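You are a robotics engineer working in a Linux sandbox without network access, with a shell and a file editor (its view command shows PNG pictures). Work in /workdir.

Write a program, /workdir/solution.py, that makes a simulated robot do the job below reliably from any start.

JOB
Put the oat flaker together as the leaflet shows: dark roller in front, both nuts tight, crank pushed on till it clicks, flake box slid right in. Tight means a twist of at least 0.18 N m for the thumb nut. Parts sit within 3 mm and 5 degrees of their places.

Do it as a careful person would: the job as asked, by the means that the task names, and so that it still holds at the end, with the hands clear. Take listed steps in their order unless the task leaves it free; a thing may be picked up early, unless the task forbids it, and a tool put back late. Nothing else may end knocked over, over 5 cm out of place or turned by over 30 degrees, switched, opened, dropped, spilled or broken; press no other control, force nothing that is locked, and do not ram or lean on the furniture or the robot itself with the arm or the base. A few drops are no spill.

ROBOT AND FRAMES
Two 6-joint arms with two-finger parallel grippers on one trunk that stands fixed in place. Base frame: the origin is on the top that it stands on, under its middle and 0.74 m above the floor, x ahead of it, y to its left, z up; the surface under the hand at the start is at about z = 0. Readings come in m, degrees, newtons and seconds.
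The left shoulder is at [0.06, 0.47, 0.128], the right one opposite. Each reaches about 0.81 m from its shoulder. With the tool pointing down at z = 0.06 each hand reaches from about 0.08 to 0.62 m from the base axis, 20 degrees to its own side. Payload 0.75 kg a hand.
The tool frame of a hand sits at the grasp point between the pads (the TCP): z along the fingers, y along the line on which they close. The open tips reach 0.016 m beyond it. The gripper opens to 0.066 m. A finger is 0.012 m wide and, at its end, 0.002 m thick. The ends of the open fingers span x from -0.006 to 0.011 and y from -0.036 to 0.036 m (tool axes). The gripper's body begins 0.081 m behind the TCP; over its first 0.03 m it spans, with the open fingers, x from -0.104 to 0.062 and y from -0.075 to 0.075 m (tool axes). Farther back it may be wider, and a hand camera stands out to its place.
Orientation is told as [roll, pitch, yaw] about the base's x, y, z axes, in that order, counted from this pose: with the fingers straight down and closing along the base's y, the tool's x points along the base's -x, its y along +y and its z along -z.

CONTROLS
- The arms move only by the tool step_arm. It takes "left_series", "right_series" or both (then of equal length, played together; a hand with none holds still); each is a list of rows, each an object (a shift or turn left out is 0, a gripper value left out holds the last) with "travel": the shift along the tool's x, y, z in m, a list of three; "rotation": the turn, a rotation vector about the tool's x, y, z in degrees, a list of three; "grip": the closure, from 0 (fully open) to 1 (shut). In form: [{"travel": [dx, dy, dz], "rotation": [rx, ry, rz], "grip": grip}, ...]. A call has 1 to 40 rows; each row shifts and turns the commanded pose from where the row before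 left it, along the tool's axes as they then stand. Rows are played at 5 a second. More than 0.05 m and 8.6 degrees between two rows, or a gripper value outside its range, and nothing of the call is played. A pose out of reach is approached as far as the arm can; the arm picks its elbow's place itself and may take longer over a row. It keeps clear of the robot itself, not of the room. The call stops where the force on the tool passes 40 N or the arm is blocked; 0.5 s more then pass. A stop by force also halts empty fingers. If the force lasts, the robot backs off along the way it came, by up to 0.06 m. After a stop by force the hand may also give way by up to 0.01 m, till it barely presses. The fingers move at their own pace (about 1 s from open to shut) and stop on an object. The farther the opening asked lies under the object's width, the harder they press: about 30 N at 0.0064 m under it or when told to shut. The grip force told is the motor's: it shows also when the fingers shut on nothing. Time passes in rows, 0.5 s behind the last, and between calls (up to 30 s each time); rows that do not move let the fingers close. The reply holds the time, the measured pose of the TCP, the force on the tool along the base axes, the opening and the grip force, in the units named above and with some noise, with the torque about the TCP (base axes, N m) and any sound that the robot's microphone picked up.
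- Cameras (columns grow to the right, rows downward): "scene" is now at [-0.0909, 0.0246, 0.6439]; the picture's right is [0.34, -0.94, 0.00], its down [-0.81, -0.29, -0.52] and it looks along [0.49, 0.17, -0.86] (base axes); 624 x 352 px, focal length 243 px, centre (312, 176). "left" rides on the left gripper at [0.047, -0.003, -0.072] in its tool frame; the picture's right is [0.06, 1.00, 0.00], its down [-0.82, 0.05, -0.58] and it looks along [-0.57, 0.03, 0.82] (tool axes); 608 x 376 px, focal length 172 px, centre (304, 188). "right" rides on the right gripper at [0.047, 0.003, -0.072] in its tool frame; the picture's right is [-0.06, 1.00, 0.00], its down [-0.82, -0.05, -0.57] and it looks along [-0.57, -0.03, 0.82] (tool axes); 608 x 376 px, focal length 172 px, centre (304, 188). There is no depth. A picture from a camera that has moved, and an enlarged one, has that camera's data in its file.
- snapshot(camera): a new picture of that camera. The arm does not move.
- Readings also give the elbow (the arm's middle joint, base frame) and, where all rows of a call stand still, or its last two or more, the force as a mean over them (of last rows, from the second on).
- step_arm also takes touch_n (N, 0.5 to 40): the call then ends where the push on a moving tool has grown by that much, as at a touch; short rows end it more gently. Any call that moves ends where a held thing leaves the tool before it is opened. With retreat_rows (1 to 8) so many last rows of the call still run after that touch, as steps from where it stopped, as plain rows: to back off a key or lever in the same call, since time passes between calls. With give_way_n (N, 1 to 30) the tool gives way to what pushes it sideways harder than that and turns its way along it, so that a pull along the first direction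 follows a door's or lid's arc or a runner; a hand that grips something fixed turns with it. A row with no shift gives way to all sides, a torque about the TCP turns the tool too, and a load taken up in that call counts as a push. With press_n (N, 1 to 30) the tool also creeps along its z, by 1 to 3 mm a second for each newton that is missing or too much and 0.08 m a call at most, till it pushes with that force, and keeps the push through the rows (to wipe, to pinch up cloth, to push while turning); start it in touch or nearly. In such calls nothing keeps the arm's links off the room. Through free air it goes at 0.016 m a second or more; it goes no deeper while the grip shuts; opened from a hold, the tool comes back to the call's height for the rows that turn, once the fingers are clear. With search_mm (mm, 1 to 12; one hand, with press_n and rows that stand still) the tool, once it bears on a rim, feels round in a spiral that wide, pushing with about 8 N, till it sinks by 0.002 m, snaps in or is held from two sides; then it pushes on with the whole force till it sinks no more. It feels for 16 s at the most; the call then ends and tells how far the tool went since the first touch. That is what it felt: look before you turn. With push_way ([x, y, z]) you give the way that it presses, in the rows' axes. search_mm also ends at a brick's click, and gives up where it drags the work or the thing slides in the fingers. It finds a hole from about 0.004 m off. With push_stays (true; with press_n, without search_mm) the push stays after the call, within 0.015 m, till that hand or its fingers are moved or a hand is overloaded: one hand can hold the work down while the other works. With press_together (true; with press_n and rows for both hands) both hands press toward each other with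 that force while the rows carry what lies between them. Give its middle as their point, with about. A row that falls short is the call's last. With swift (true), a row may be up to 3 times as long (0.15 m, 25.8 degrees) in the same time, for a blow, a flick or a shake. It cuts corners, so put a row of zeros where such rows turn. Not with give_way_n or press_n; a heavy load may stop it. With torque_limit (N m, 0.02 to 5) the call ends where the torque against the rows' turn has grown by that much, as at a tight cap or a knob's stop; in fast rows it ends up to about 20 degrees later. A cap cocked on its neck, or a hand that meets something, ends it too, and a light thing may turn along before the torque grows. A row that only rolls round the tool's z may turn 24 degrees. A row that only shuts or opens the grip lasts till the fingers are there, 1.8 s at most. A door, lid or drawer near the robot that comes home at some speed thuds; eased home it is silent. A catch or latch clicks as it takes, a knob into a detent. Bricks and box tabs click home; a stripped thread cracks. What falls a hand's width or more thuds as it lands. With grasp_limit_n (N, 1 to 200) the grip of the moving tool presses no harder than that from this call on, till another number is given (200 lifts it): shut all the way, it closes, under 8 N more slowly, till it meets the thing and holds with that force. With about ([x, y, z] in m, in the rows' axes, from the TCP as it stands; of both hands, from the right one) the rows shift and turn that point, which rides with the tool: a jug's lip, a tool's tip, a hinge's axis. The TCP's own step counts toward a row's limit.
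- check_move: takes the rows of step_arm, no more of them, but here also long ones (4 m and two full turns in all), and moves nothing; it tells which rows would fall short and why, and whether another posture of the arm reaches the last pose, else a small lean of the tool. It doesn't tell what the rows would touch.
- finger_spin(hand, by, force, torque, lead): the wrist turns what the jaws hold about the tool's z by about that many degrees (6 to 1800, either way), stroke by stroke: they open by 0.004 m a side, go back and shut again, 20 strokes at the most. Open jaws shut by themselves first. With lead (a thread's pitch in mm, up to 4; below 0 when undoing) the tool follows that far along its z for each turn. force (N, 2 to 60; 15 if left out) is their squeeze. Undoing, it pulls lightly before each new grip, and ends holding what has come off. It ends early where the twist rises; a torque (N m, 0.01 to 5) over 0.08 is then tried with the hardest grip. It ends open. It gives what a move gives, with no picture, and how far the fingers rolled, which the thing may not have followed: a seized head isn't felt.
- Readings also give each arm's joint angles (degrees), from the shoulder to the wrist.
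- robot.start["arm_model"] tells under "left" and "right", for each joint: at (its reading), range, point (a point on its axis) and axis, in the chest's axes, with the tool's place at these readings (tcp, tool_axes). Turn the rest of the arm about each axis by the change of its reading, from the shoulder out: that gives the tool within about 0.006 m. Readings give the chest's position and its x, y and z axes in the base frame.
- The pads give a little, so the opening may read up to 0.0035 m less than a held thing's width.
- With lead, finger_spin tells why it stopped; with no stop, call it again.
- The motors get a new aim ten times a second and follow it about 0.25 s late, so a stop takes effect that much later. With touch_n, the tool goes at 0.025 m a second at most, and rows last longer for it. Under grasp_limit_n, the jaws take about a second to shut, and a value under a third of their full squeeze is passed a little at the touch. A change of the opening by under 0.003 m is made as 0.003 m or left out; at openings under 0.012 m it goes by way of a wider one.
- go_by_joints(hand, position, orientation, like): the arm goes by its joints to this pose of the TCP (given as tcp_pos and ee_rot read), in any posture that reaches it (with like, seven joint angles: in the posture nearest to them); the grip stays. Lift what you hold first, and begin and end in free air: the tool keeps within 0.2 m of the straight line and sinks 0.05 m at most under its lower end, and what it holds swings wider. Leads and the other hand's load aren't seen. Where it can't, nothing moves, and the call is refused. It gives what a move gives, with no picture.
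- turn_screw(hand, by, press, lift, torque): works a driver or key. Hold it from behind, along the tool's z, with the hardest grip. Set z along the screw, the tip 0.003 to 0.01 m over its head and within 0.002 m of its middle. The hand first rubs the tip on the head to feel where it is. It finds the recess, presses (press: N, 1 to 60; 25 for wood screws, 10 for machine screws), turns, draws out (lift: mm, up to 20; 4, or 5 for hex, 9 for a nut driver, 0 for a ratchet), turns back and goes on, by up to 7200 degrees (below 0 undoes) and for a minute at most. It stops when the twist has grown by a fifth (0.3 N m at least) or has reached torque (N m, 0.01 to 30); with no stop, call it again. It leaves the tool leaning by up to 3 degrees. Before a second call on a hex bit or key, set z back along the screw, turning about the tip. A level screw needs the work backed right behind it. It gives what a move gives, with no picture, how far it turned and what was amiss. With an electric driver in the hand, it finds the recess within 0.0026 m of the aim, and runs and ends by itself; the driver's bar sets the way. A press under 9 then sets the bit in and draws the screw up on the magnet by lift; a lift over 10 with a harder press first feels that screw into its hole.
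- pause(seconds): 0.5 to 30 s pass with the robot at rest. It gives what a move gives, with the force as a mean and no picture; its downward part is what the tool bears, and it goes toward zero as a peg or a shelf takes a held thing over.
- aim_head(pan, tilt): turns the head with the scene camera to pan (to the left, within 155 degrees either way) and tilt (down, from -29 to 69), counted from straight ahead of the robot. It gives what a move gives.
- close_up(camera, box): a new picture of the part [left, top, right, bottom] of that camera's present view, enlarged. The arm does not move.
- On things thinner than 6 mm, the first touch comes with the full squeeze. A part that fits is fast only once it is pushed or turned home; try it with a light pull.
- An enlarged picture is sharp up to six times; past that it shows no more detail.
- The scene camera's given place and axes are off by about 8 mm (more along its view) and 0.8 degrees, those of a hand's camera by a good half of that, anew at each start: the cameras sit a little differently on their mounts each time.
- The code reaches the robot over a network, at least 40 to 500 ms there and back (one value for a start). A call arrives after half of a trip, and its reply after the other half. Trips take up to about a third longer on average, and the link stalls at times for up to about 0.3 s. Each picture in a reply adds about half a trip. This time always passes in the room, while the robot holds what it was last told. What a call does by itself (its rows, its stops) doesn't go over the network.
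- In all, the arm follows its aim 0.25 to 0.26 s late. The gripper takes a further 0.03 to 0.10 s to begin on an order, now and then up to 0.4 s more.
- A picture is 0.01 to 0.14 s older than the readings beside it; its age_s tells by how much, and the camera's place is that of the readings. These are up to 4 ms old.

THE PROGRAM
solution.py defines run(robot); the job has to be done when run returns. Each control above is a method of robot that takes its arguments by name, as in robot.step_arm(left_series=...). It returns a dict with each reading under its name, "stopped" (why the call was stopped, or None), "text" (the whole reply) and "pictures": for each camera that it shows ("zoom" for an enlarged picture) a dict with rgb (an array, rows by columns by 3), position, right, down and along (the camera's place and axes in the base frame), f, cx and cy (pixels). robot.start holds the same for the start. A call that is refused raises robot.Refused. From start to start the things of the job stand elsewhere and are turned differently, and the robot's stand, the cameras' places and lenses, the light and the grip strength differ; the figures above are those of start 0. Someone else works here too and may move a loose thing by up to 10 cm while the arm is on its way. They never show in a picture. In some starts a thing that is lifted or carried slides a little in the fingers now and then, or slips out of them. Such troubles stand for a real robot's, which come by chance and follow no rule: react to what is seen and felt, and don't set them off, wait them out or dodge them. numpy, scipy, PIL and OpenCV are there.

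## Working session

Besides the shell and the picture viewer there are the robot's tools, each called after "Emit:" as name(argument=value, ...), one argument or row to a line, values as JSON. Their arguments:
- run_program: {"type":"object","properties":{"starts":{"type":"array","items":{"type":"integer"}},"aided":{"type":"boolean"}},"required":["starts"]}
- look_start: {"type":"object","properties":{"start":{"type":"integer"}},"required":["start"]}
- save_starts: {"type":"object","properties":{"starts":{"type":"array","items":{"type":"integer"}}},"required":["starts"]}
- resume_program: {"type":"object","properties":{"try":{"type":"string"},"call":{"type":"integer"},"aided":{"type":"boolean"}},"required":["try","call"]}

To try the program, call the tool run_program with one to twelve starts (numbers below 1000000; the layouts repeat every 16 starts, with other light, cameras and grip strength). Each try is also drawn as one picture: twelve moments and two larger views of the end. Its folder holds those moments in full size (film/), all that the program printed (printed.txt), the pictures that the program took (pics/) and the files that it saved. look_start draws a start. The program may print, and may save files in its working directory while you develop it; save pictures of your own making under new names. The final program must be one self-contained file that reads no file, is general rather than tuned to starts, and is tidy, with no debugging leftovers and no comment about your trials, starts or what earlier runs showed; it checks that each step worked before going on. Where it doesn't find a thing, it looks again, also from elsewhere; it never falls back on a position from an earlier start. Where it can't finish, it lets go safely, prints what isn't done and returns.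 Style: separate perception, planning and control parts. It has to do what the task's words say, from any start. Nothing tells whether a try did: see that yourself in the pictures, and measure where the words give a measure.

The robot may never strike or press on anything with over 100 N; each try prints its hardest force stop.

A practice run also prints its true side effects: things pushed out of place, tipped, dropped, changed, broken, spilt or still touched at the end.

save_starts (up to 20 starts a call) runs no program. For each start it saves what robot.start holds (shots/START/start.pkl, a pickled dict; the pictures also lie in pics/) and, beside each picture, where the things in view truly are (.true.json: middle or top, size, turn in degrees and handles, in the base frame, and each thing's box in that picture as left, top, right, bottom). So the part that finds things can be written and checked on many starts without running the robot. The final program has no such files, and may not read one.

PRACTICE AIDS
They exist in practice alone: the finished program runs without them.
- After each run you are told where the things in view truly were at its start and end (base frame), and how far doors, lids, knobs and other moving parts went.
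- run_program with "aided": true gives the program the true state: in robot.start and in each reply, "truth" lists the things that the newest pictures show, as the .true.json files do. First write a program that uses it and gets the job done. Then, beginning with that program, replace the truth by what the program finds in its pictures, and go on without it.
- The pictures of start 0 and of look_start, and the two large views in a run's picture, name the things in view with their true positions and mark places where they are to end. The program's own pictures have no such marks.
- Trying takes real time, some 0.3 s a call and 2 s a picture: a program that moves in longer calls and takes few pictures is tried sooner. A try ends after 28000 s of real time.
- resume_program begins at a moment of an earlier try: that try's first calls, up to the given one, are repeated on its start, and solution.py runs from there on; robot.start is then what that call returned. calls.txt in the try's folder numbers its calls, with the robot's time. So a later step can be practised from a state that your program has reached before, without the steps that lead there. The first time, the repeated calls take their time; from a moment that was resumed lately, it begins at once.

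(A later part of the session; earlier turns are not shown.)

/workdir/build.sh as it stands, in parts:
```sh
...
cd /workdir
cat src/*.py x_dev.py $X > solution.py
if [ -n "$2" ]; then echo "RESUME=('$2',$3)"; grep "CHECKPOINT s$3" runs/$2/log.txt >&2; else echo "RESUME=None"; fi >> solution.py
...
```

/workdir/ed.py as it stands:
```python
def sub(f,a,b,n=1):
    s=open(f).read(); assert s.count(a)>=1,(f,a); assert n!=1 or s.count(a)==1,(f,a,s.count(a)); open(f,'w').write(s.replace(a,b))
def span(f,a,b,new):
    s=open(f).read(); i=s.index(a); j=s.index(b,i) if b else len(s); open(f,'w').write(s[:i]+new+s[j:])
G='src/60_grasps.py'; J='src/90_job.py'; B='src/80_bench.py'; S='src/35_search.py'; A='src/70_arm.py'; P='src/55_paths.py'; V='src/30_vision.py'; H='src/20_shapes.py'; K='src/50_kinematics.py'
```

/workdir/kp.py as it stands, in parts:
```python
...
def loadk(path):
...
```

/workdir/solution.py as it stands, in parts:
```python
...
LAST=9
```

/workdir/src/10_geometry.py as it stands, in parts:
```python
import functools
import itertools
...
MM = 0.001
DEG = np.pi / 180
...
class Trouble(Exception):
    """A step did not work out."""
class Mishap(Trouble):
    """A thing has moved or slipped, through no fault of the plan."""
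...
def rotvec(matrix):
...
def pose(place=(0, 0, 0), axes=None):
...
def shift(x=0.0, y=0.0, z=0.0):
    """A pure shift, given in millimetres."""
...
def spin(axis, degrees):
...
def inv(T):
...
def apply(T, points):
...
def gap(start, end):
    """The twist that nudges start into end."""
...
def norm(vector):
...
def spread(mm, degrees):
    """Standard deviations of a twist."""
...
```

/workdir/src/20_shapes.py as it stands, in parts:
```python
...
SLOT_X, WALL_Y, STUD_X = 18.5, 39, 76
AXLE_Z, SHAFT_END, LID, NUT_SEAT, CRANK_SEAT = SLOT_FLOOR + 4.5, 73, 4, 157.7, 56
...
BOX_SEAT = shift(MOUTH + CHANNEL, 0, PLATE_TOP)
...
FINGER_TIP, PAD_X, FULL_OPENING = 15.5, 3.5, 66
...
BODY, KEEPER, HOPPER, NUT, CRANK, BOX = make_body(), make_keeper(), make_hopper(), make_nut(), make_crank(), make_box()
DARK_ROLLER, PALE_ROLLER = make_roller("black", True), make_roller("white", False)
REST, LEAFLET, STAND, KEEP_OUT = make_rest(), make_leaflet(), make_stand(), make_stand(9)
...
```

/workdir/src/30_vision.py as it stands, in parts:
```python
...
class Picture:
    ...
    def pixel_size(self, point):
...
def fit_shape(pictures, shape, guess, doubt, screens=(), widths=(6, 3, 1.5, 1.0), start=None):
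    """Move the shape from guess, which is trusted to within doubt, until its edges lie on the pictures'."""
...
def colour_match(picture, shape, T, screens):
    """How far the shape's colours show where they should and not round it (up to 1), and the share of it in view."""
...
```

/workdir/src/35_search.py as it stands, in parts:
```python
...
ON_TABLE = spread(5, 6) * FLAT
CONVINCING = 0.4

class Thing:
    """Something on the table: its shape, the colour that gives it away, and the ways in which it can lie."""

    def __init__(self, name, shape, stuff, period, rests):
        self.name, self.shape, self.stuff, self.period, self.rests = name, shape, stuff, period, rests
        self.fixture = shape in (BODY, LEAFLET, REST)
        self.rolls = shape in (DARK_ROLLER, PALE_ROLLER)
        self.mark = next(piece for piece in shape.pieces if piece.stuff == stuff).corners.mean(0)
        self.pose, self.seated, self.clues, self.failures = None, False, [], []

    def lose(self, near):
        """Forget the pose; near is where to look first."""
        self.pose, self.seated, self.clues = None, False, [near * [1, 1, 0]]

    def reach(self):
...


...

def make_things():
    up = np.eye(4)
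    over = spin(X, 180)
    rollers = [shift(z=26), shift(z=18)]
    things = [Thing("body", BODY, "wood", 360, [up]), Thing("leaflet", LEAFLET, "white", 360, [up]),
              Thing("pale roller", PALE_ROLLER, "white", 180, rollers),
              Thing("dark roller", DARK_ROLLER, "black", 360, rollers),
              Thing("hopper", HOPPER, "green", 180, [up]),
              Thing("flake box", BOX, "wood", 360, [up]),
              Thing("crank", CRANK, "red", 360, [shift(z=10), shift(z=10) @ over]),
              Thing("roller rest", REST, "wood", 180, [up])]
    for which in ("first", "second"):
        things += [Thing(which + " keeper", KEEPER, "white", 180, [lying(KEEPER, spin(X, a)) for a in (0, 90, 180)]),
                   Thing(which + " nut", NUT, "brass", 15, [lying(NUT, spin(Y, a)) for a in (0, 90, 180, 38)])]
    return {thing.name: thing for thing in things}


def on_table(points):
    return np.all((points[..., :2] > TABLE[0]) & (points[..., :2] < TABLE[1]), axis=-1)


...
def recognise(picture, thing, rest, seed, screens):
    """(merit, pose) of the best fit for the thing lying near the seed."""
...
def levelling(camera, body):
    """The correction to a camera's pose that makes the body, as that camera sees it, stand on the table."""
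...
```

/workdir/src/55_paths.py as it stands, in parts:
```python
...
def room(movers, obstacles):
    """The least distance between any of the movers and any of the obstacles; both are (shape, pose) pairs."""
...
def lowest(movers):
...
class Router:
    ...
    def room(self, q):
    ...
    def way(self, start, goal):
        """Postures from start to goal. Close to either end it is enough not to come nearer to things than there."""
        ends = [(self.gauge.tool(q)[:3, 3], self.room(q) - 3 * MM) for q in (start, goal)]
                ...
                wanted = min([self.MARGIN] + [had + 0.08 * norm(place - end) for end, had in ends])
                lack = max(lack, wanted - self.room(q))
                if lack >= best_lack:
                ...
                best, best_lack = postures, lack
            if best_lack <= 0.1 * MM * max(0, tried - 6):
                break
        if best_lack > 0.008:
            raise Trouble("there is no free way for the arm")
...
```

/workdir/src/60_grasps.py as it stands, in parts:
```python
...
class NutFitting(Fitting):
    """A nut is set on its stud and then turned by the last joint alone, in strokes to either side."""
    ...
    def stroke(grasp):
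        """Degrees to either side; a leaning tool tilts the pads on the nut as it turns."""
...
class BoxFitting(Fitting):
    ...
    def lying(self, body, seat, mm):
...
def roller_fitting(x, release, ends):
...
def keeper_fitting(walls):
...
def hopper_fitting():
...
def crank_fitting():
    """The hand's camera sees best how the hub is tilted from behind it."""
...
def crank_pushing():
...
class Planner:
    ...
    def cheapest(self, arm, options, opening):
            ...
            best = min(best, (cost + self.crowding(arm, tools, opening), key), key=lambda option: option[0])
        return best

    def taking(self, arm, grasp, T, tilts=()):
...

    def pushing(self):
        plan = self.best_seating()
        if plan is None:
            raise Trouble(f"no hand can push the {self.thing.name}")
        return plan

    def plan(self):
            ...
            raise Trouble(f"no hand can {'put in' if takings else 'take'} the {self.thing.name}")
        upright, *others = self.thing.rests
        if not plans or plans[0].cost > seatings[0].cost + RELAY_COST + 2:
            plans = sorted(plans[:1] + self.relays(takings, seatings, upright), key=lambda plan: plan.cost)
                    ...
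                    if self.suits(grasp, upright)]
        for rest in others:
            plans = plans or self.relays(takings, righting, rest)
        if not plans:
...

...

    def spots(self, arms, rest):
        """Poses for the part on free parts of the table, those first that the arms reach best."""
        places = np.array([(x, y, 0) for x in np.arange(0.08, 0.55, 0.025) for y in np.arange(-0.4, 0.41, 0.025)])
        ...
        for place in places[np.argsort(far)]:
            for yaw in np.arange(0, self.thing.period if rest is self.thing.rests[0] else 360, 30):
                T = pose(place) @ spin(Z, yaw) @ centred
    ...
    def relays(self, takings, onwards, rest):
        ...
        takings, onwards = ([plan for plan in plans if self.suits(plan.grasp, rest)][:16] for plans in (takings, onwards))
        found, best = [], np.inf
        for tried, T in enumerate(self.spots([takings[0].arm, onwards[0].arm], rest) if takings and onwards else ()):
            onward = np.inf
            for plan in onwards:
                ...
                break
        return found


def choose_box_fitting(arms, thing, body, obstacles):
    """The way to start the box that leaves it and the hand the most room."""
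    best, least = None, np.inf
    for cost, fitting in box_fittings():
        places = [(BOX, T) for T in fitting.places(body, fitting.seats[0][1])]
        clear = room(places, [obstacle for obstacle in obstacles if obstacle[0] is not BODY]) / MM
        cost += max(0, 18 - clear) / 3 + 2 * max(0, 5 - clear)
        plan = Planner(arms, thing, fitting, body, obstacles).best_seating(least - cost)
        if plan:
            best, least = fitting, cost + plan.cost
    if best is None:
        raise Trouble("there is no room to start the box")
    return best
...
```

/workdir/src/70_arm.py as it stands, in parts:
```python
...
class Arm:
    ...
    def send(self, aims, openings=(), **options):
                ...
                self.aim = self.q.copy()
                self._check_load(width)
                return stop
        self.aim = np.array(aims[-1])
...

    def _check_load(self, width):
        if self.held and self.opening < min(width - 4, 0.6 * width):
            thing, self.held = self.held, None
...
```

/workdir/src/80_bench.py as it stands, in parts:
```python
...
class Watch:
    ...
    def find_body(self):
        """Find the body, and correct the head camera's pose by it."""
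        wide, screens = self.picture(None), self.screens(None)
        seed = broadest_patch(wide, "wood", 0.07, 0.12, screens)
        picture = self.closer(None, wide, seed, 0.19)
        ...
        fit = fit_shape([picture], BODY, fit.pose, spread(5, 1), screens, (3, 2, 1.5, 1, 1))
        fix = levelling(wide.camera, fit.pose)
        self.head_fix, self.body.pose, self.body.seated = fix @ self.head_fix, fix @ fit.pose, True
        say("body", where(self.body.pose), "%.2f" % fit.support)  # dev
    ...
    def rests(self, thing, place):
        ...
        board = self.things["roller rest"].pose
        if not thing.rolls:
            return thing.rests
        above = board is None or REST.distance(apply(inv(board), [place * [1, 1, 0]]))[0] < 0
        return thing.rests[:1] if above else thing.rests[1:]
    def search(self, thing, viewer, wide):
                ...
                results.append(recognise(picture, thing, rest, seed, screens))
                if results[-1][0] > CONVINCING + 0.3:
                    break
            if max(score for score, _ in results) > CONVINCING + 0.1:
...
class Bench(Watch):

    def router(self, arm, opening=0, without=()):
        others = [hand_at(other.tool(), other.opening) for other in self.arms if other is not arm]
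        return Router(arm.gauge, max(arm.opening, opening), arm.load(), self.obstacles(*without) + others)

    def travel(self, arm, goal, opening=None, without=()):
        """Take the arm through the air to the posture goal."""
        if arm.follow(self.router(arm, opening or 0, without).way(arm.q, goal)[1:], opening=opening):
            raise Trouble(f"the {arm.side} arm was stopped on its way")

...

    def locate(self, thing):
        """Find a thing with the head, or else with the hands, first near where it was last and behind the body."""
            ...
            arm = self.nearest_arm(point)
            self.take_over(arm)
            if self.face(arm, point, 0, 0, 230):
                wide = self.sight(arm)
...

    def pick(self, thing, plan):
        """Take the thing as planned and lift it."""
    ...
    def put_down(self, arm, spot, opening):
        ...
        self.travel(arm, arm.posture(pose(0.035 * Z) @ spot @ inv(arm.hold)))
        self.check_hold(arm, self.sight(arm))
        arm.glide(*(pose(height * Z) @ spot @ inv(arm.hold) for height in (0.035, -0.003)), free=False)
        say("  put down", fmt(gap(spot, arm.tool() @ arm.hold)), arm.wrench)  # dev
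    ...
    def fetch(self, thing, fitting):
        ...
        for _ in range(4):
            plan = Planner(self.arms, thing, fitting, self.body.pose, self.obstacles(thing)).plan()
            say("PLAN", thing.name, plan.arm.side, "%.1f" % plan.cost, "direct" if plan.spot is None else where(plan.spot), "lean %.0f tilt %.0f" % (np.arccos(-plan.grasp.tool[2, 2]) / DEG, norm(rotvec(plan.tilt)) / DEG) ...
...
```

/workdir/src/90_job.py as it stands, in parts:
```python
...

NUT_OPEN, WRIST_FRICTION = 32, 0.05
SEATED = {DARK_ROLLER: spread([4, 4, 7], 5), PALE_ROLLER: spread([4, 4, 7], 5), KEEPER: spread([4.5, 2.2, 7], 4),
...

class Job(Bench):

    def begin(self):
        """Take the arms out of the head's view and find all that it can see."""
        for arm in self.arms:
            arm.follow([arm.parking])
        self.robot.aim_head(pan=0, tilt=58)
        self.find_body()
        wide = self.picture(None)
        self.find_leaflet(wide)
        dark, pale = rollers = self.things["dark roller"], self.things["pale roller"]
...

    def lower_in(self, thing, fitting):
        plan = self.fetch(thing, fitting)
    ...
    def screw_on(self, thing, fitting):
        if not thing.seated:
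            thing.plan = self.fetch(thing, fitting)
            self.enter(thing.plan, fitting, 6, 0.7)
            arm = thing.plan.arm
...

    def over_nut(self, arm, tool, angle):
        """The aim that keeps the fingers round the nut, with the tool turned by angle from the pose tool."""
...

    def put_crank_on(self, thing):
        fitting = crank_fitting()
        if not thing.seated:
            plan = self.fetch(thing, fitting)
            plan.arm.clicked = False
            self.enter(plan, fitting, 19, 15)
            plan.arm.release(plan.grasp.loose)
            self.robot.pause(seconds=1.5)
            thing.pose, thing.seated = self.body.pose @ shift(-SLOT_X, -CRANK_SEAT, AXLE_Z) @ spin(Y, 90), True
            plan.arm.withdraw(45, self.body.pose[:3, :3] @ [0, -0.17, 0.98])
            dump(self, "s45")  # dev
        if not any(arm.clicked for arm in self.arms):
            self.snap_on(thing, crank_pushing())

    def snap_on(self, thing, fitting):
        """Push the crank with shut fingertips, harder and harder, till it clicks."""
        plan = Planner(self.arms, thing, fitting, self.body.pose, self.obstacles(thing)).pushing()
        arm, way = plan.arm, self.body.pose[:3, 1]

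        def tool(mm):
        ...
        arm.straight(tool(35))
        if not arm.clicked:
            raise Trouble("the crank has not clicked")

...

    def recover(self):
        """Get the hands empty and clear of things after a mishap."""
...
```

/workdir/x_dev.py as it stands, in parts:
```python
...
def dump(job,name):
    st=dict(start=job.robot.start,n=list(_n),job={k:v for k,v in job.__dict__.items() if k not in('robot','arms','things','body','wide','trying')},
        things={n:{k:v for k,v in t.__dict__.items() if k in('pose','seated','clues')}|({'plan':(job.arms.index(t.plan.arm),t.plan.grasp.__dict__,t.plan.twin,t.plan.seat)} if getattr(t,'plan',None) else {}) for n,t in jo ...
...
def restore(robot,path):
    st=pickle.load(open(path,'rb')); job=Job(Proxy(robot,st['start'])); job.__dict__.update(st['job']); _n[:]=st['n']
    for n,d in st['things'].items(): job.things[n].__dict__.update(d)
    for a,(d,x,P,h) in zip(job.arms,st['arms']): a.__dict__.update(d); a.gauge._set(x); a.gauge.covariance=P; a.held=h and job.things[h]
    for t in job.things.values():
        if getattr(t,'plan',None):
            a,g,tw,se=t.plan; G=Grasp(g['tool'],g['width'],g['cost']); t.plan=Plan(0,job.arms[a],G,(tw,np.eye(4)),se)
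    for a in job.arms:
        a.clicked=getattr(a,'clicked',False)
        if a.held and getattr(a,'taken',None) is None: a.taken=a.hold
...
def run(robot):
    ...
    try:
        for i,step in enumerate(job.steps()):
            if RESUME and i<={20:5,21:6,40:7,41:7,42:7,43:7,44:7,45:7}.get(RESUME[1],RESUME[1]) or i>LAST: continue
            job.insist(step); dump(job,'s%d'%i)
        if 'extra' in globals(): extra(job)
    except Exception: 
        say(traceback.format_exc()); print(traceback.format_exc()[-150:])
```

```bash
cd /workdir && python - <<'E'
from ed import *
# ---------------- things
span(S,'class Thing:','    def lose(','''class Thing:
    """Something on the table: its shape, the colour that gives it away, and the turn after which it looks the same.

    Rests are the poses in which it lies as a rule, falls those in which it may lie once it has fallen."""

    def __init__(self, name, shape, stuff, period, rests=(np.eye(4),), falls=()):
        self.name, self.shape, self.stuff, self.period = name, shape, stuff, period
        self.rests, self.falls = list(rests), [lying(shape, T) for T in falls]
        self.fixture = shape in (BODY, LEAFLET, REST)
        self.rolls = shape in (DARK_ROLLER, PALE_ROLLER)
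        self.mark = next(piece for piece in shape.pieces if piece.stuff == stuff).corners.mean(0)
        self.pose, self.seated, self.clues, self.failures = None, False, [], []

''')
span(S,'def make_things','def on_table','''def make_things():
    rollers = [shift(z=26), shift(z=18)]
    things = [Thing("body", BODY, "wood", 360), Thing("leaflet", LEAFLET, "white", 360),
              Thing("pale roller", PALE_ROLLER, "white", 180, rollers),
              Thing("dark roller", DARK_ROLLER, "black", 360, rollers),
              Thing("hopper", HOPPER, "green", 180), Thing("flake box", BOX, "wood", 360),
              Thing("crank", CRANK, "red", 360, [shift(z=10), shift(z=10) @ spin(X, 180)]),
              Thing("roller rest", REST, "wood", 180)]
    for which in ("first", "second"):
        things += [Thing(which + " keeper", KEEPER, "white", 180, falls=[spin(X, angle) for angle in (90, 180)]),
                   Thing(which + " nut", NUT, "brass", 15, falls=[spin(Y, angle) for angle in (90, 180, 38)])]
    return {thing.name: thing for thing in things}


''')
sub(G,'''        upright, *others = self.thing.rests
''','''        upright = self.thing.rests[0]
''')
sub(G,"        for rest in others:\n","        for rest in self.thing.falls:\n")
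sub(G,'''    def spots(self, arms, rest):
        """Poses for the part on free parts of the table, those first that the arms reach best."""''','''    def spots(self, arms, rest, period):
        """Poses for the part on free parts of the table, those first that the arms reach best."""''')
sub(G,"np.arange(0, self.thing.period if rest is self.thing.rests[0] else 360, 30)","np.arange(0, period, 30)")
sub(G,'''        found, best = [], np.inf
        for tried, T in enumerate(self.spots([takings[0].arm, onwards[0].arm], rest) if takings and onwards else ()):
''','''        if not takings or not onwards:
            return []
        found, best, period = [], np.inf, self.thing.period if rest is self.thing.rests[0] else 360
        for tried, T in enumerate(self.spots([takings[0].arm, onwards[0].arm], rest, period)):
''')
sub(G,'''        return found


def choose_box_fitting''','''        return found

    def refuge(self, arm):
        """Where the arm can set down the part that it holds: if it can, on the table where the part came from."""
        thing, grasp = self.thing, inv(arm.hold)
        origins = [thing.pose] if lowest([(thing.shape, thing.pose)]) < 0.015 else []
        others = [self.spots([arm], rest, 360) for rest in thing.rests + thing.falls if from_above(rest @ grasp)]
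        for T in itertools.chain(origins, *others):
            tools = [T @ grasp, backed(T @ grasp, 55)]
            if self.strain(arm, tools) < np.inf and self.crowding(arm, tools, arm.opening + 10) < 12:
                return T
        raise Trouble(f"there is no room to set the {thing.name} down")


def choose_box_fitting''')
sub(G,'''    def pushing(self):
        plan = self.best_seating()
        if plan is None:
            raise Trouble(f"no hand can push the {self.thing.name}")''','''    def at_seat(self):
        """The plan for working on a part that is already at its seat."""
        plan = self.best_seating()
        if plan is None:
            raise Trouble(f"no hand can get at the {self.thing.name}")''')
sub(J,".pushing()",".at_seat()")
# ---------------- router
sub(P,'''        """Postures from start to goal. Close to either end it is enough not to come nearer to things than there."""''','''        """Postures from start to goal, and how tight the way is, from 0 to 1.

        Close to either end it is enough not to come nearer to things than there."""''')
sub(P,"lack = max(lack, wanted - self.room(q))","lack = max(lack, (wanted - self.room(q)) / max(wanted - 5 * MM, 8 * MM))")
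sub(P,"if best_lack <= 0.1 * MM * max(0, tried - 6):","if best_lack <= 0.007 * max(0, tried - 6):")
sub(P,"if best_lack > 0.008:","if best_lack > 1:")
sub(P,"        return best\n","        return best, best_lack\n")
sub(B,'''        if arm.follow(self.router(arm, opening or 0, without).way(arm.q, goal)[1:], opening=opening):
''','''        postures, tightness = self.router(arm, opening or 0).way(arm.q, goal)
        say("   way", len(postures), "tight %.2f" % tightness) if tightness > 0.2 else None  # dev
        if arm.follow(postures[1:], 0.035 - 0.025 * tightness, opening):
''')
sub(B,"def travel(self, arm, goal, opening=None, without=()):","def travel(self, arm, goal, opening=None):")
sub(B,"def router(self, arm, opening=0, without=()):","def router(self, arm, opening=0):")
sub(B,"self.obstacles(*without) + others)","self.obstacles() + others)")
# ---------------- arm
sub(A,'''                self._check_load(width)
                return stop''','''                self._check_load(width, "left the tool" in stop)
                return stop''')
sub(A,'''    def _check_load(self, width):
        if self.held and self.opening < min(width - 4, 0.6 * width):''','''    def _check_load(self, width, told=False):
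        if self.held and (told or self.opening < min(width - 4, 0.6 * width)):''')
# ---------------- watch
sub(B,'''        """Find the body, and correct the head camera's pose by it."""
''','''        """Find the body, and correct the head camera's pose by it."""
        self.head_fix, self.body.pose = np.eye(4), None
''')
sub(B,'''        fix = levelling(wide.camera, fit.pose)
        self.head_fix, self.body.pose, self.body.seated = fix @ self.head_fix, fix @ fit.pose, True''','''        self.head_fix = levelling(wide.camera, fit.pose)
        self.body.pose, self.body.seated = self.head_fix @ fit.pose, True''')
sub(B,'''        if not thing.rolls:
            return thing.rests
''','''        if not thing.rolls:
            return thing.rests + (thing.falls if thing.clues else [])
''')
sub(B,"                if results[-1][0] > CONVINCING + 0.3:\n","                if results[-1][0] > CONVINCING + 0.3 and not thing.clues:\n")
span(B,'    def locate(self, thing):','    def pick(','''    def look_round(self, point, distance):
        """Look for all that is missing with the hand that is nearest to the point."""
        arm = self.nearest_arm(point)
        self.take_over(arm)
        if self.face(arm, point, 0, 0, distance):
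            wide = self.sight(arm)
            for thing in self.loose():
                if thing.pose is None:
                    self.search(thing, arm, wide)

    def locate(self, thing):
        """Find a thing with the head, or else with the hands, first near where it was last and behind the body."""
        for arm in self.arms:
            self.park(arm)
        self.search(thing, None, self.picture(None))
        hidden = [apply(self.body.pose, [0.17, y, 0]) for y in (0.07, -0.07)]
        grid = [np.array([x, y, 0]) for x in (0.14, 0.36, 0.55) for y in (0.14, -0.14, 0.38, -0.38)]
        for point in thing.clues + hidden + grid:
            if thing.pose is None:
                self.look_round(point, 230)
        if thing.pose is None:
            thing.lose(hidden[0])
            raise Mishap(f"the {thing.name} is nowhere to be seen")
        if thing.clues and thing.falls:
            rough, thing.pose = thing.pose, None
            self.look_round(apply(rough, thing.shape.middle), 75)
            thing.pose = rough if thing.pose is None else thing.pose

    def reclaim(self, thing, places):
        """Look for a part that was lost by the body at these places on it; gives whether it is there."""
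        point = apply(places[0], thing.shape.middle)
        if thing.pose is not None or not thing.clues or norm((thing.clues[0] - point)[:2]) > 0.16:
            return False
        arm = self.nearest_arm(point)
        self.take_over(arm)
        if self.face(arm, point, 0, 10, 110):
            picture, screens = self.sight(arm), self.screens(arm, thing)
            fits = [self.fits(arm, picture, thing, T, [np.diag(spread(4, 3) ** 2)])[0] for T in places]
            fit = max(fits, key=lambda fit: fit.support * colour_match(picture, thing.shape, fit.pose, screens)[0])
            say("reclaim", thing.name, fmt(gap(places[0], fit.pose)), "%.2f %d" % (fit.support, fit.count), colour_match(picture, thing.shape, fit.pose, screens))  # dev
            if fit.support > 0.65 and colour_match(picture, thing.shape, fit.pose, screens)[0] > 0.3:
                thing.pose = fit.pose
        return thing.pose is not None

''')
sub(B,'''        self.check_hold(arm, self.sight(arm))
        arm.glide(*(pose(height''','''        with contextlib.suppress(Trouble):
            self.check_hold(arm, self.sight(arm))
        arm.glide(*(pose(height''')
sub('src/10_geometry.py','import functools','import contextlib\nimport functools')
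# ---------------- job
sub(J,'''        self.robot.aim_head(pan=0, tilt=58)
''','''        self.robot.aim_head(**next(self.gazes))
''')
sub(J,'''class Job(Bench):

''','''class Job(Bench):

    def __init__(self, robot):
        super().__init__(robot)
        self.gazes = itertools.cycle([dict(pan=0, tilt=58), dict(pan=15, tilt=62), dict(pan=-15, tilt=54)])

    def planner(self, thing, fitting):
        return Planner(self.arms, thing, fitting, self.body.pose, self.obstacles(thing))

''')
sub(J,"Planner(self.arms, thing, fitting, self.body.pose, self.obstacles(thing)).at_seat()","self.planner(thing, fitting).at_seat()")
s=open(J).read(); m='''    def planner(self, thing, fitting):
        return Planner(self.arms, thing, fitting, self.body.pose, self.obstacles(thing))

'''
open(J,'w').write(s.replace(m,''))
sub(B,"    def travel(self, arm, goal",m+"    def travel(self, arm, goal")
sub(B,"Planner(self.arms, thing, fitting, self.body.pose, self.obstacles(thing)).plan()","self.planner(thing, fitting).plan()")
span(J,'    def lower_in(self','    def over_nut(','''    def sits(self, thing, seats):
        body = inv(self.body.pose)
        return any(np.all(np.abs(gap(seat, body @ thing.pose)) < SEATED[thing.shape]) for seat in seats)

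    def lower_in(self, thing, fitting):
        """Set a roller, a keeper or the hopper in its place."""
        body, square = self.body.pose, [seat for cost, seat in fitting.seats if cost == 0]
        if self.reclaim(thing, [fitting.off(body, seat, mm) for seat in square for mm in (0, fitting.entry / 2)]):
            rolled = [seat @ spin(Y, rotvec(inv(body @ seat) @ thing.pose)[1] / DEG * thing.rolls) for seat in square]
            thing.seated = self.sits(thing, rolled)
        if thing.seated:
            return
        plan = self.fetch(thing, fitting)
        arm = plan.arm

        def off(mm):
            return fitting.off(body, plan.seat, mm)

        self.enter(plan, fitting, *((9, 3.6) if thing.shape is HOPPER else (22, 9)))
        for _ in range(3):
            arm.glide(off(fitting.release + 14) @ inv(arm.hold), off(fitting.release - 2) @ inv(arm.hold), free=False)
            error = self.measure(arm, off(fitting.release))
            say("  down", fmt(error), arm.wrench)  # dev
            if np.all(np.abs(error[:3]) < np.array([2, 1.3, 4]) * MM):
                break
        arm.release(plan.grasp.loose)
        thing.pose = off(0)
        arm.withdraw(max(35, fitting.entry - fitting.release + 10))
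        thing.pose = self.examine(arm, thing, spread(2, 2))
        if not self.sits(thing, [plan.seat]):
            raise Trouble(f"the {thing.name} does not sit right")
        thing.pose, thing.seated = off(0), True

    def set_on_stud(self, thing, fitting):
        plan = self.fetch(thing, fitting)
        arm = plan.arm
        self.enter(plan, fitting, 6, 0.7)
        arm.send([arm.pushing(arm.aim, arm.tool()[:3, 3], -1.5 * Z)] * 3)
        say("  pressed on", fmt(gap(fitting.off(self.body.pose, plan.seat, 6), arm.tool() @ arm.hold)), arm.wrench)  # dev
        arm.rest_at(arm.tool())
        arm.release(NUT_OPEN)
        thing.pose, thing.seated = fitting.off(self.body.pose, plan.seat, fitting.release), True
        dump(self, "s%d" % (20 + (thing.name[0] == "s")))  # dev
        return plan

    def return_to_nut(self, thing, fitting):
        plan = self.planner(thing, fitting).at_seat()
        thing.pose = fitting.off(self.body.pose, plan.seat, (inv(self.body.pose) @ thing.pose)[2, 3] / MM - NUT_SEAT)
        self.trying = (thing, plan.arm, thing.pose @ plan.grasp.tool)
        self.take_over(plan.arm)
        self.travel(plan.arm, plan.arm.posture(backed(thing.pose @ plan.grasp.tool, 30)), NUT_OPEN)
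        return plan

    def screw_on(self, thing, fitting):
        places = [fitting.off(self.body.pose, fitting.seats[0][1], mm) for mm in (fitting.release, 0)]
        if self.reclaim(thing, places):
            thing.seated = norm(gap(places[0], thing.pose)[:2]) < 2.5 * MM
        plan = self.return_to_nut(thing, fitting) if thing.seated else self.set_on_stud(thing, fitting)
        arm, grasp, half = plan.arm, plan.grasp, fitting.stroke(plan.grasp)
        self.tighten(arm, thing, grasp, half, self.run_down(arm, thing, grasp, half))
        arm.withdraw(45)

''')
span(J,'    def put_crank_on(','    def snap_on(','''    def put_crank_on(self, thing):
        fitting = crank_fitting()
        hanging = self.body.pose @ shift(-SLOT_X, -CRANK_SEAT, AXLE_Z) @ spin(Y, 90)
        if self.reclaim(thing, [hanging]):
            thing.pose, thing.seated = hanging, True
        if not thing.seated:
            plan = self.fetch(thing, fitting)
            for arm in self.arms:
                arm.clicked = False
            self.enter(plan, fitting, 19, 15)
            plan.arm.release(plan.grasp.loose)
            self.robot.pause(seconds=1.5)
            thing.pose, thing.seated = hanging, True
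            plan.arm.withdraw(45, self.body.pose[:3, :3] @ [0, -0.17, 0.98])
            dump(self, "s45")  # dev
        if not any(arm.clicked for arm in self.arms):
            self.snap_on(thing, crank_pushing())

''')
sub(J,'''        self.take_over(arm)
        self.travel(arm, arm.posture(tool(35)), 0)''','''        self.trying = (thing, arm, tool(fitting.release))
        self.take_over(arm)
        self.travel(arm, arm.posture(tool(35)), 0)''')
sub(J,'''        if not arm.clicked:
            raise Trouble("the crank has not clicked")''','''        self.examine(arm, thing, spread(3, 5)) if arm.clicked else None  # dev
        if not arm.clicked:
            self.examine(arm, thing, spread(3, 5))
            raise Trouble("the crank has not clicked")''')
sub(J,'''        if not thing.seated:
            self.start_box(thing)
''','''        if self.reclaim(thing, [self.body.pose @ shift(-mm) @ BOX_SEAT for mm in range(130, -1, -13)]):
            thing.seated = True
        if not thing.seated:
            self.start_box(thing)
''')
span(J,'    def recover(self):',None,'''    def recover(self, arm):
        """Get the hand empty and clear of things."""
        if arm.held:
            arm.withdraw(45, arm.way_out)
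            arm.way_out = Z
            self.put_down(arm, self.planner(arm.held, None).refuge(arm), min(arm.opening + 16, FULL_OPENING))
        if arm.opening > arm.asked + 1.5:
            arm.release(min(arm.opening + 8, FULL_OPENING))
        if self.router(arm).room(arm.q) < 0.02:
            arm.withdraw(50)

    def clear_hands(self):
        for arm, _ in itertools.product(self.arms, range(3)):
            with contextlib.suppress(*self.setbacks):
                self.recover(arm)

    def insist(self, step):
        """Do a step, and begin it anew where it goes wrong."""
        for left in range(ATTEMPTS - 1, -1, -1):
            try:
                self.trying = None
                if any(arm.held for arm in self.arms):
                    raise Mishap("a hand cannot set down what it holds")
                return step()
            except self.setbacks as trouble:
                say("TROUBLE", repr(trouble))  # dev
                if self.trying and not isinstance(trouble, Mishap):
                    self.trying[0].failures.append(self.trying[1:])
                self.clear_hands()
                if not left:
                    raise

    def free_walls(self):
        keepers = [thing for thing in self.things.values() if thing.seated and thing.shape is KEEPER]
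        taken = [(inv(self.body.pose) @ thing.pose)[1, 3] for thing in keepers]
        return [y for y in (WALL_Y, -WALL_Y) if all(y * other < 0 for other in taken)]

    def steps(self):
        """What is to be done, in the leaflet's order, by name."""
        things = self.things
        return {
            "finding the parts": self.begin,
            "dark roller": lambda: self.lower_in(things["dark roller"], roller_fitting(-SLOT_X, 8, (0,))),
            "pale roller": lambda: self.lower_in(things["pale roller"], roller_fitting(SLOT_X, 19, (0, 180))),
            "first keeper": lambda: self.lower_in(things["first keeper"], keeper_fitting(self.free_walls())),
            "second keeper": lambda: self.lower_in(things["second keeper"], keeper_fitting(self.free_walls())),
            "hopper": lambda: self.lower_in(things["hopper"], hopper_fitting()),
            "first nut": lambda: self.screw_on(things["first nut"], NutFitting(-STUD_X)),
            "second nut": lambda: self.screw_on(things["second nut"], NutFitting(STUD_X)),
            "crank": lambda: self.put_crank_on(things["crank"]),
            "flake box": lambda: self.slide_box_in(things["flake box"]),
        }

    def stand_back(self):
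        for arm in self.arms:
            with contextlib.suppress(*self.setbacks):
                if not arm.held:
                    self.park(arm)


def run(robot):
    job = Job(robot)
    steps = job.steps()
    try:
        for name, step in list(steps.items()):
            job.insist(step)
            del steps[name]
        print("The oat flaker is put together.")
    except job.setbacks as trouble:
        print(f"Stopped because {trouble}. Not done: {', '.join(steps)}.")
    job.stand_back()
''')
sub(J,'''        self.gazes = itertools''','''        self.setbacks = (Trouble, robot.Refused, np.linalg.LinAlgError)
        self.gazes = itertools''')
sub(J,"NUT_OPEN, WRIST_FRICTION = 32, 0.05","ATTEMPTS, NUT_OPEN, WRIST_FRICTION = 6, 32, 0.05")
D='x_dev.py'
sub(D,"('robot','arms','things','body','wide','trying')","('robot','arms','things','body','wide','trying','gazes','setbacks')")
sub(D,"enumerate(job.steps())","enumerate(job.steps().values())")
sub(D,"        if 'extra' in globals(): extra(job)\n","        if 'extra' in globals(): extra(job)\n        elif LAST==9: job.stand_back()\n")
span(D,"    for t in job.things.values():\n        if getattr(t,'plan'","    for a in job.arms:\n        a.clicked","")
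sub(D,"for n,d in st['things'].items(): job.things[n].__dict__.update(d)","for n,d in st['things'].items(): d.pop('plan',0); job.things[n].__dict__.update(d)")
E
cat > q6.py <<'E'
from kp import *
def say(*a,**k): pass
th=make_things()['second nut']
for f in sys.argv[1:]:
    pic,items,scr=loadk(f); T=items[0][1]; seed=apply(T,th.mark)
    import time; t0=time.time()
    out=[]
    for r in th.rests+th.falls:
        s,P=recognise(pic,th,r,seed,scr)
        out.append('%.2f'%s if P is None else '%.2f(%.2f)'%(s,fit_shape([pic],NUT,P,ON_TABLE,scr,(1,1)).support))
    print(f[-22:],'px %.2f'%(pic.pixel_size(seed)/MM),out,'%.1fs'%(time.time()-t0))
E
ls runs/044_start41/k39*b.pkl runs/044_start41/k37*b.pkl; python q6.py runs/044_start41/k{396,399,402,374,377}b.pkl runs/044_start37/k{197,200,206}b.pkl
```

```text
runs/044_start41/k371b.pkl
runs/044_start41/k374b.pkl
runs/044_start41/k377b.pkl
runs/044_start41/k396b.pkl
runs/044_start41/k399b.pkl
/044_start41/k396b.pkl px 0.14 ['0.65(0.80)', '0.28(0.49)', '0.78(0.92)', '0.54(0.63)'] 0.5s
/044_start41/k399b.pkl px 0.13 ['0.58(0.75)', '0.27(0.53)', '0.79(0.95)', '0.55(0.67)'] 0.5s
/044_start41/k402b.pkl px 0.11 ['0.62(0.73)', '0.31(0.48)', '0.72(0.83)', '0.51(0.61)'] 0.5s
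/044_start41/k374b.pkl px 0.12 ['0.79(0.94)', '0.25(0.47)', '0.51(0.62)', '0.47(0.54)'] 0.5s
/044_start41/k377b.pkl px 0.11 ['0.80(0.94)', '0.31(0.48)', '0.50(0.69)', '0.46(0.57)'] 0.5s
/044_start37/k197b.pkl px 0.13 ['0.83(0.94)', '0.25(0.51)', '0.52(0.67)', '0.54(0.59)'] 0.5s
/044_start37/k200b.pkl px 0.12 ['0.65(0.94)', '0.26(0.43)', '0.41(0.64)', '0.42(0.64)'] 0.5s
/044_start37/k206b.pkl px 0.11 ['0.41(0.96)', '0.28(0.54)', '0.27(0.85)', '0.25(0.62)'] 0.5s
```

```bash
cd /workdir && ls && wc -l src/*.py && cat build.sh && cat x_dev.py
```

```text
an1.py
an2.py
an3.py
ba1.py
build.sh
dev.py
dimfit.py
e1.py
e2.py
e3.py
e4.py
ed.py
grid.py
k1.py
kp.py
l.sh
ls.sh
m.py
mc.py
mont.py
nuts.py
p1.py
p1m.py
p2.py
p3.py
p4.py
p5.py
p6.py
pics
q1.py
q2.py
q3.py
q4.py
q5.py
q6.py
runs
s1.py
s2.py
s3.py
s4.py
shots
solution.py
src
st.py
start0
sv
sv.py
t1.py
t10.py
t11.py
t12.py
t13.py
t2.py
t3.py
t4.py
t5.py
t6.py
t7.py
t8.py
t9.py
tmp
util.py
x_base.py
x_c1.py
x_c2.py
x_c3.py
x_c4.py
x_c5.py
x_c6.py
x_cm.py
x_dev.py
x_e1.py
x_e2.py
x_i1.py
x_k1.py
x_n1.py
x_n2.py
x_n3.py
x_n4.py
x_n5.py
x_rig.py
x_run.py
    98 src/10_geometry.py
   250 src/20_shapes.py
   296 src/30_vision.py
   148 src/35_search.py
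   121 src/50_kinematics.py
   119 src/55_paths.py
   395 src/60_grasps.py
   183 src/70_arm.py
   365 src/80_bench.py
   405 src/90_job.py
  2380 total
#!/bin/bash
# build.sh LAST [run step] ; env X=extra file
cd /workdir
cat src/*.py x_dev.py $X > solution.py
if [ -n "$2" ]; then echo "RESUME=('$2',$3)"; grep "CHECKPOINT s$3" runs/$2/log.txt >&2; else echo "RESUME=None"; fi >> solution.py
echo "LAST=$1" >> solution.py
python -c "import ast;ast.parse(open('solution.py').read())"


import pickle, os, time, traceback
np.set_printoptions(precision=2,suppress=True,linewidth=200)
_log=[]; _n=[0,0.0]; _last=[None]
def fmt(tw): return '[%5.1f %5.1f %5.1f |%5.2f %5.2f %5.2f]'%tuple(np.r_[tw[:3]/MM,tw[3:]/DEG])
def where(T): return '(%.0f %.0f %.0f %.0f°)'%(*(T[:3,3]/MM),heading(T))
def say(*a,level=0):
    s='%d %3.0f '%tuple(_n)+' '.join(map(str,a)); open('log.txt','a').write(s+'\n')
def keep(pic,items,screens,again=False):
    if not again or _last[0] is None or _last[0][0] is not pic: _last[0]=(pic,cv2.resize(pic.rgb[:,:,::-1].astype(np.uint8),None,fx=2,fy=2,interpolation=cv2.INTER_CUBIC))
    im=_last[0][1]
    for sh,T in items:
        idx=visible_edges(pic,sh,T,screens,most=700)
        for u,v in (pic.project(apply(T,sh.points[idx]))+0.5)*2-0.5: cv2.circle(im,(int(round(u*16)),int(round(v*16))),11,(255,0,0) if sh is BODY else (0,0,255),-1,cv2.LINE_AA,4)
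    cv2.imwrite('k%03d.jpg'%_n[0],im)
    pickle.dump(dict(rgb=pic.rgb.astype(np.uint8),camera=pic.camera,f=pic.f,cx=pic.cx+.5,cy=pic.cy+.5,tint=pic.tint,items=[(_name(s),T) for s,T in items],screens=[(_name(s),T,m) for s,T,m in screens]),open('k%03d%s.pkl'%(_n[0],'b'*again),'wb'))
def _name(s):
    for k,v in globals().items():
        if v is s: return k
    return round(s.pieces[0].corners[4:,1].min()*2000-.3)
class Proxy:
    def __init__(s,robot,start): s._r=robot; s.start=start; s.Refused=robot.Refused
    def __getattr__(s,name):
        def f(**k):
            r=getattr(s._r,name)(**k); _n[0]+=1
            if 'time_s' in r: _n[1]=r['time_s']
            extra=[l for l in r['text'].split('\n') if not l.startswith(('stops so far','time_s','left_','right_','chest','head pan','left joints','right joints'))] if name not in('snapshot','close_up') else [l for l in r['text'].split('\n') if any(w in l for w in('sound','heard','click','thud','micro'))]
            if extra: say('   !!',name,' / '.join(extra))
            return r
        return f
def dump(job,name):
    st=dict(start=job.robot.start,n=list(_n),job={k:v for k,v in job.__dict__.items() if k not in('robot','arms','things','body','wide','trying','gazes','setbacks')},
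        things={n:{k:v for k,v in t.__dict__.items() if k in('pose','seated','clues')}|({'plan':(job.arms.index(t.plan.arm),t.plan.grasp.__dict__,t.plan.twin,t.plan.seat)} if getattr(t,'plan',None) else {}) for n,t in job.things.items()},
        arms=[({k:v for k,v in a.__dict__.items() if k not in('robot','linkage','gauge','held')},a.gauge.state,a.gauge.covariance,a.held and a.held.name) for a in job.arms])
    pickle.dump(st,open(name+'.state','wb')); say('CHECKPOINT',name,'call',_n[0])
def restore(robot,path):
    st=pickle.load(open(path,'rb')); job=Job(Proxy(robot,st['start'])); job.__dict__.update(st['job']); _n[:]=st['n']
    for n,d in st['things'].items(): d.pop('plan',0); job.things[n].__dict__.update(d)
    for a,(d,x,P,h) in zip(job.arms,st['arms']): a.__dict__.update(d); a.gauge._set(x); a.gauge.covariance=P; a.held=h and job.things[h]
    for a in job.arms:
        a.clicked=getattr(a,'clicked',False)
        if a.held and getattr(a,'taken',None) is None: a.taken=a.hold
    if path.endswith('038_start4/s8.state'): job.things['flake box'].pose=job.things['flake box'].pose@shift(75)
    job.picture(None)
    return job
def run(robot):
    if RESUME: job=restore(robot,'/workdir/runs/%s/s%d.state'%RESUME)
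    else: job=Job(Proxy(robot,dict(robot.start)))
    try:
        for i,step in enumerate(job.steps().values()):
            if RESUME and i<={20:5,21:6,40:7,41:7,42:7,43:7,44:7,45:7}.get(RESUME[1],RESUME[1]) or i>LAST: continue
            job.insist(step); dump(job,'s%d'%i)
        if 'extra' in globals(): extra(job)
        elif LAST==9: job.stand_back()
    except Exception: 
        say(traceback.format_exc()); print(traceback.format_exc()[-150:])
```

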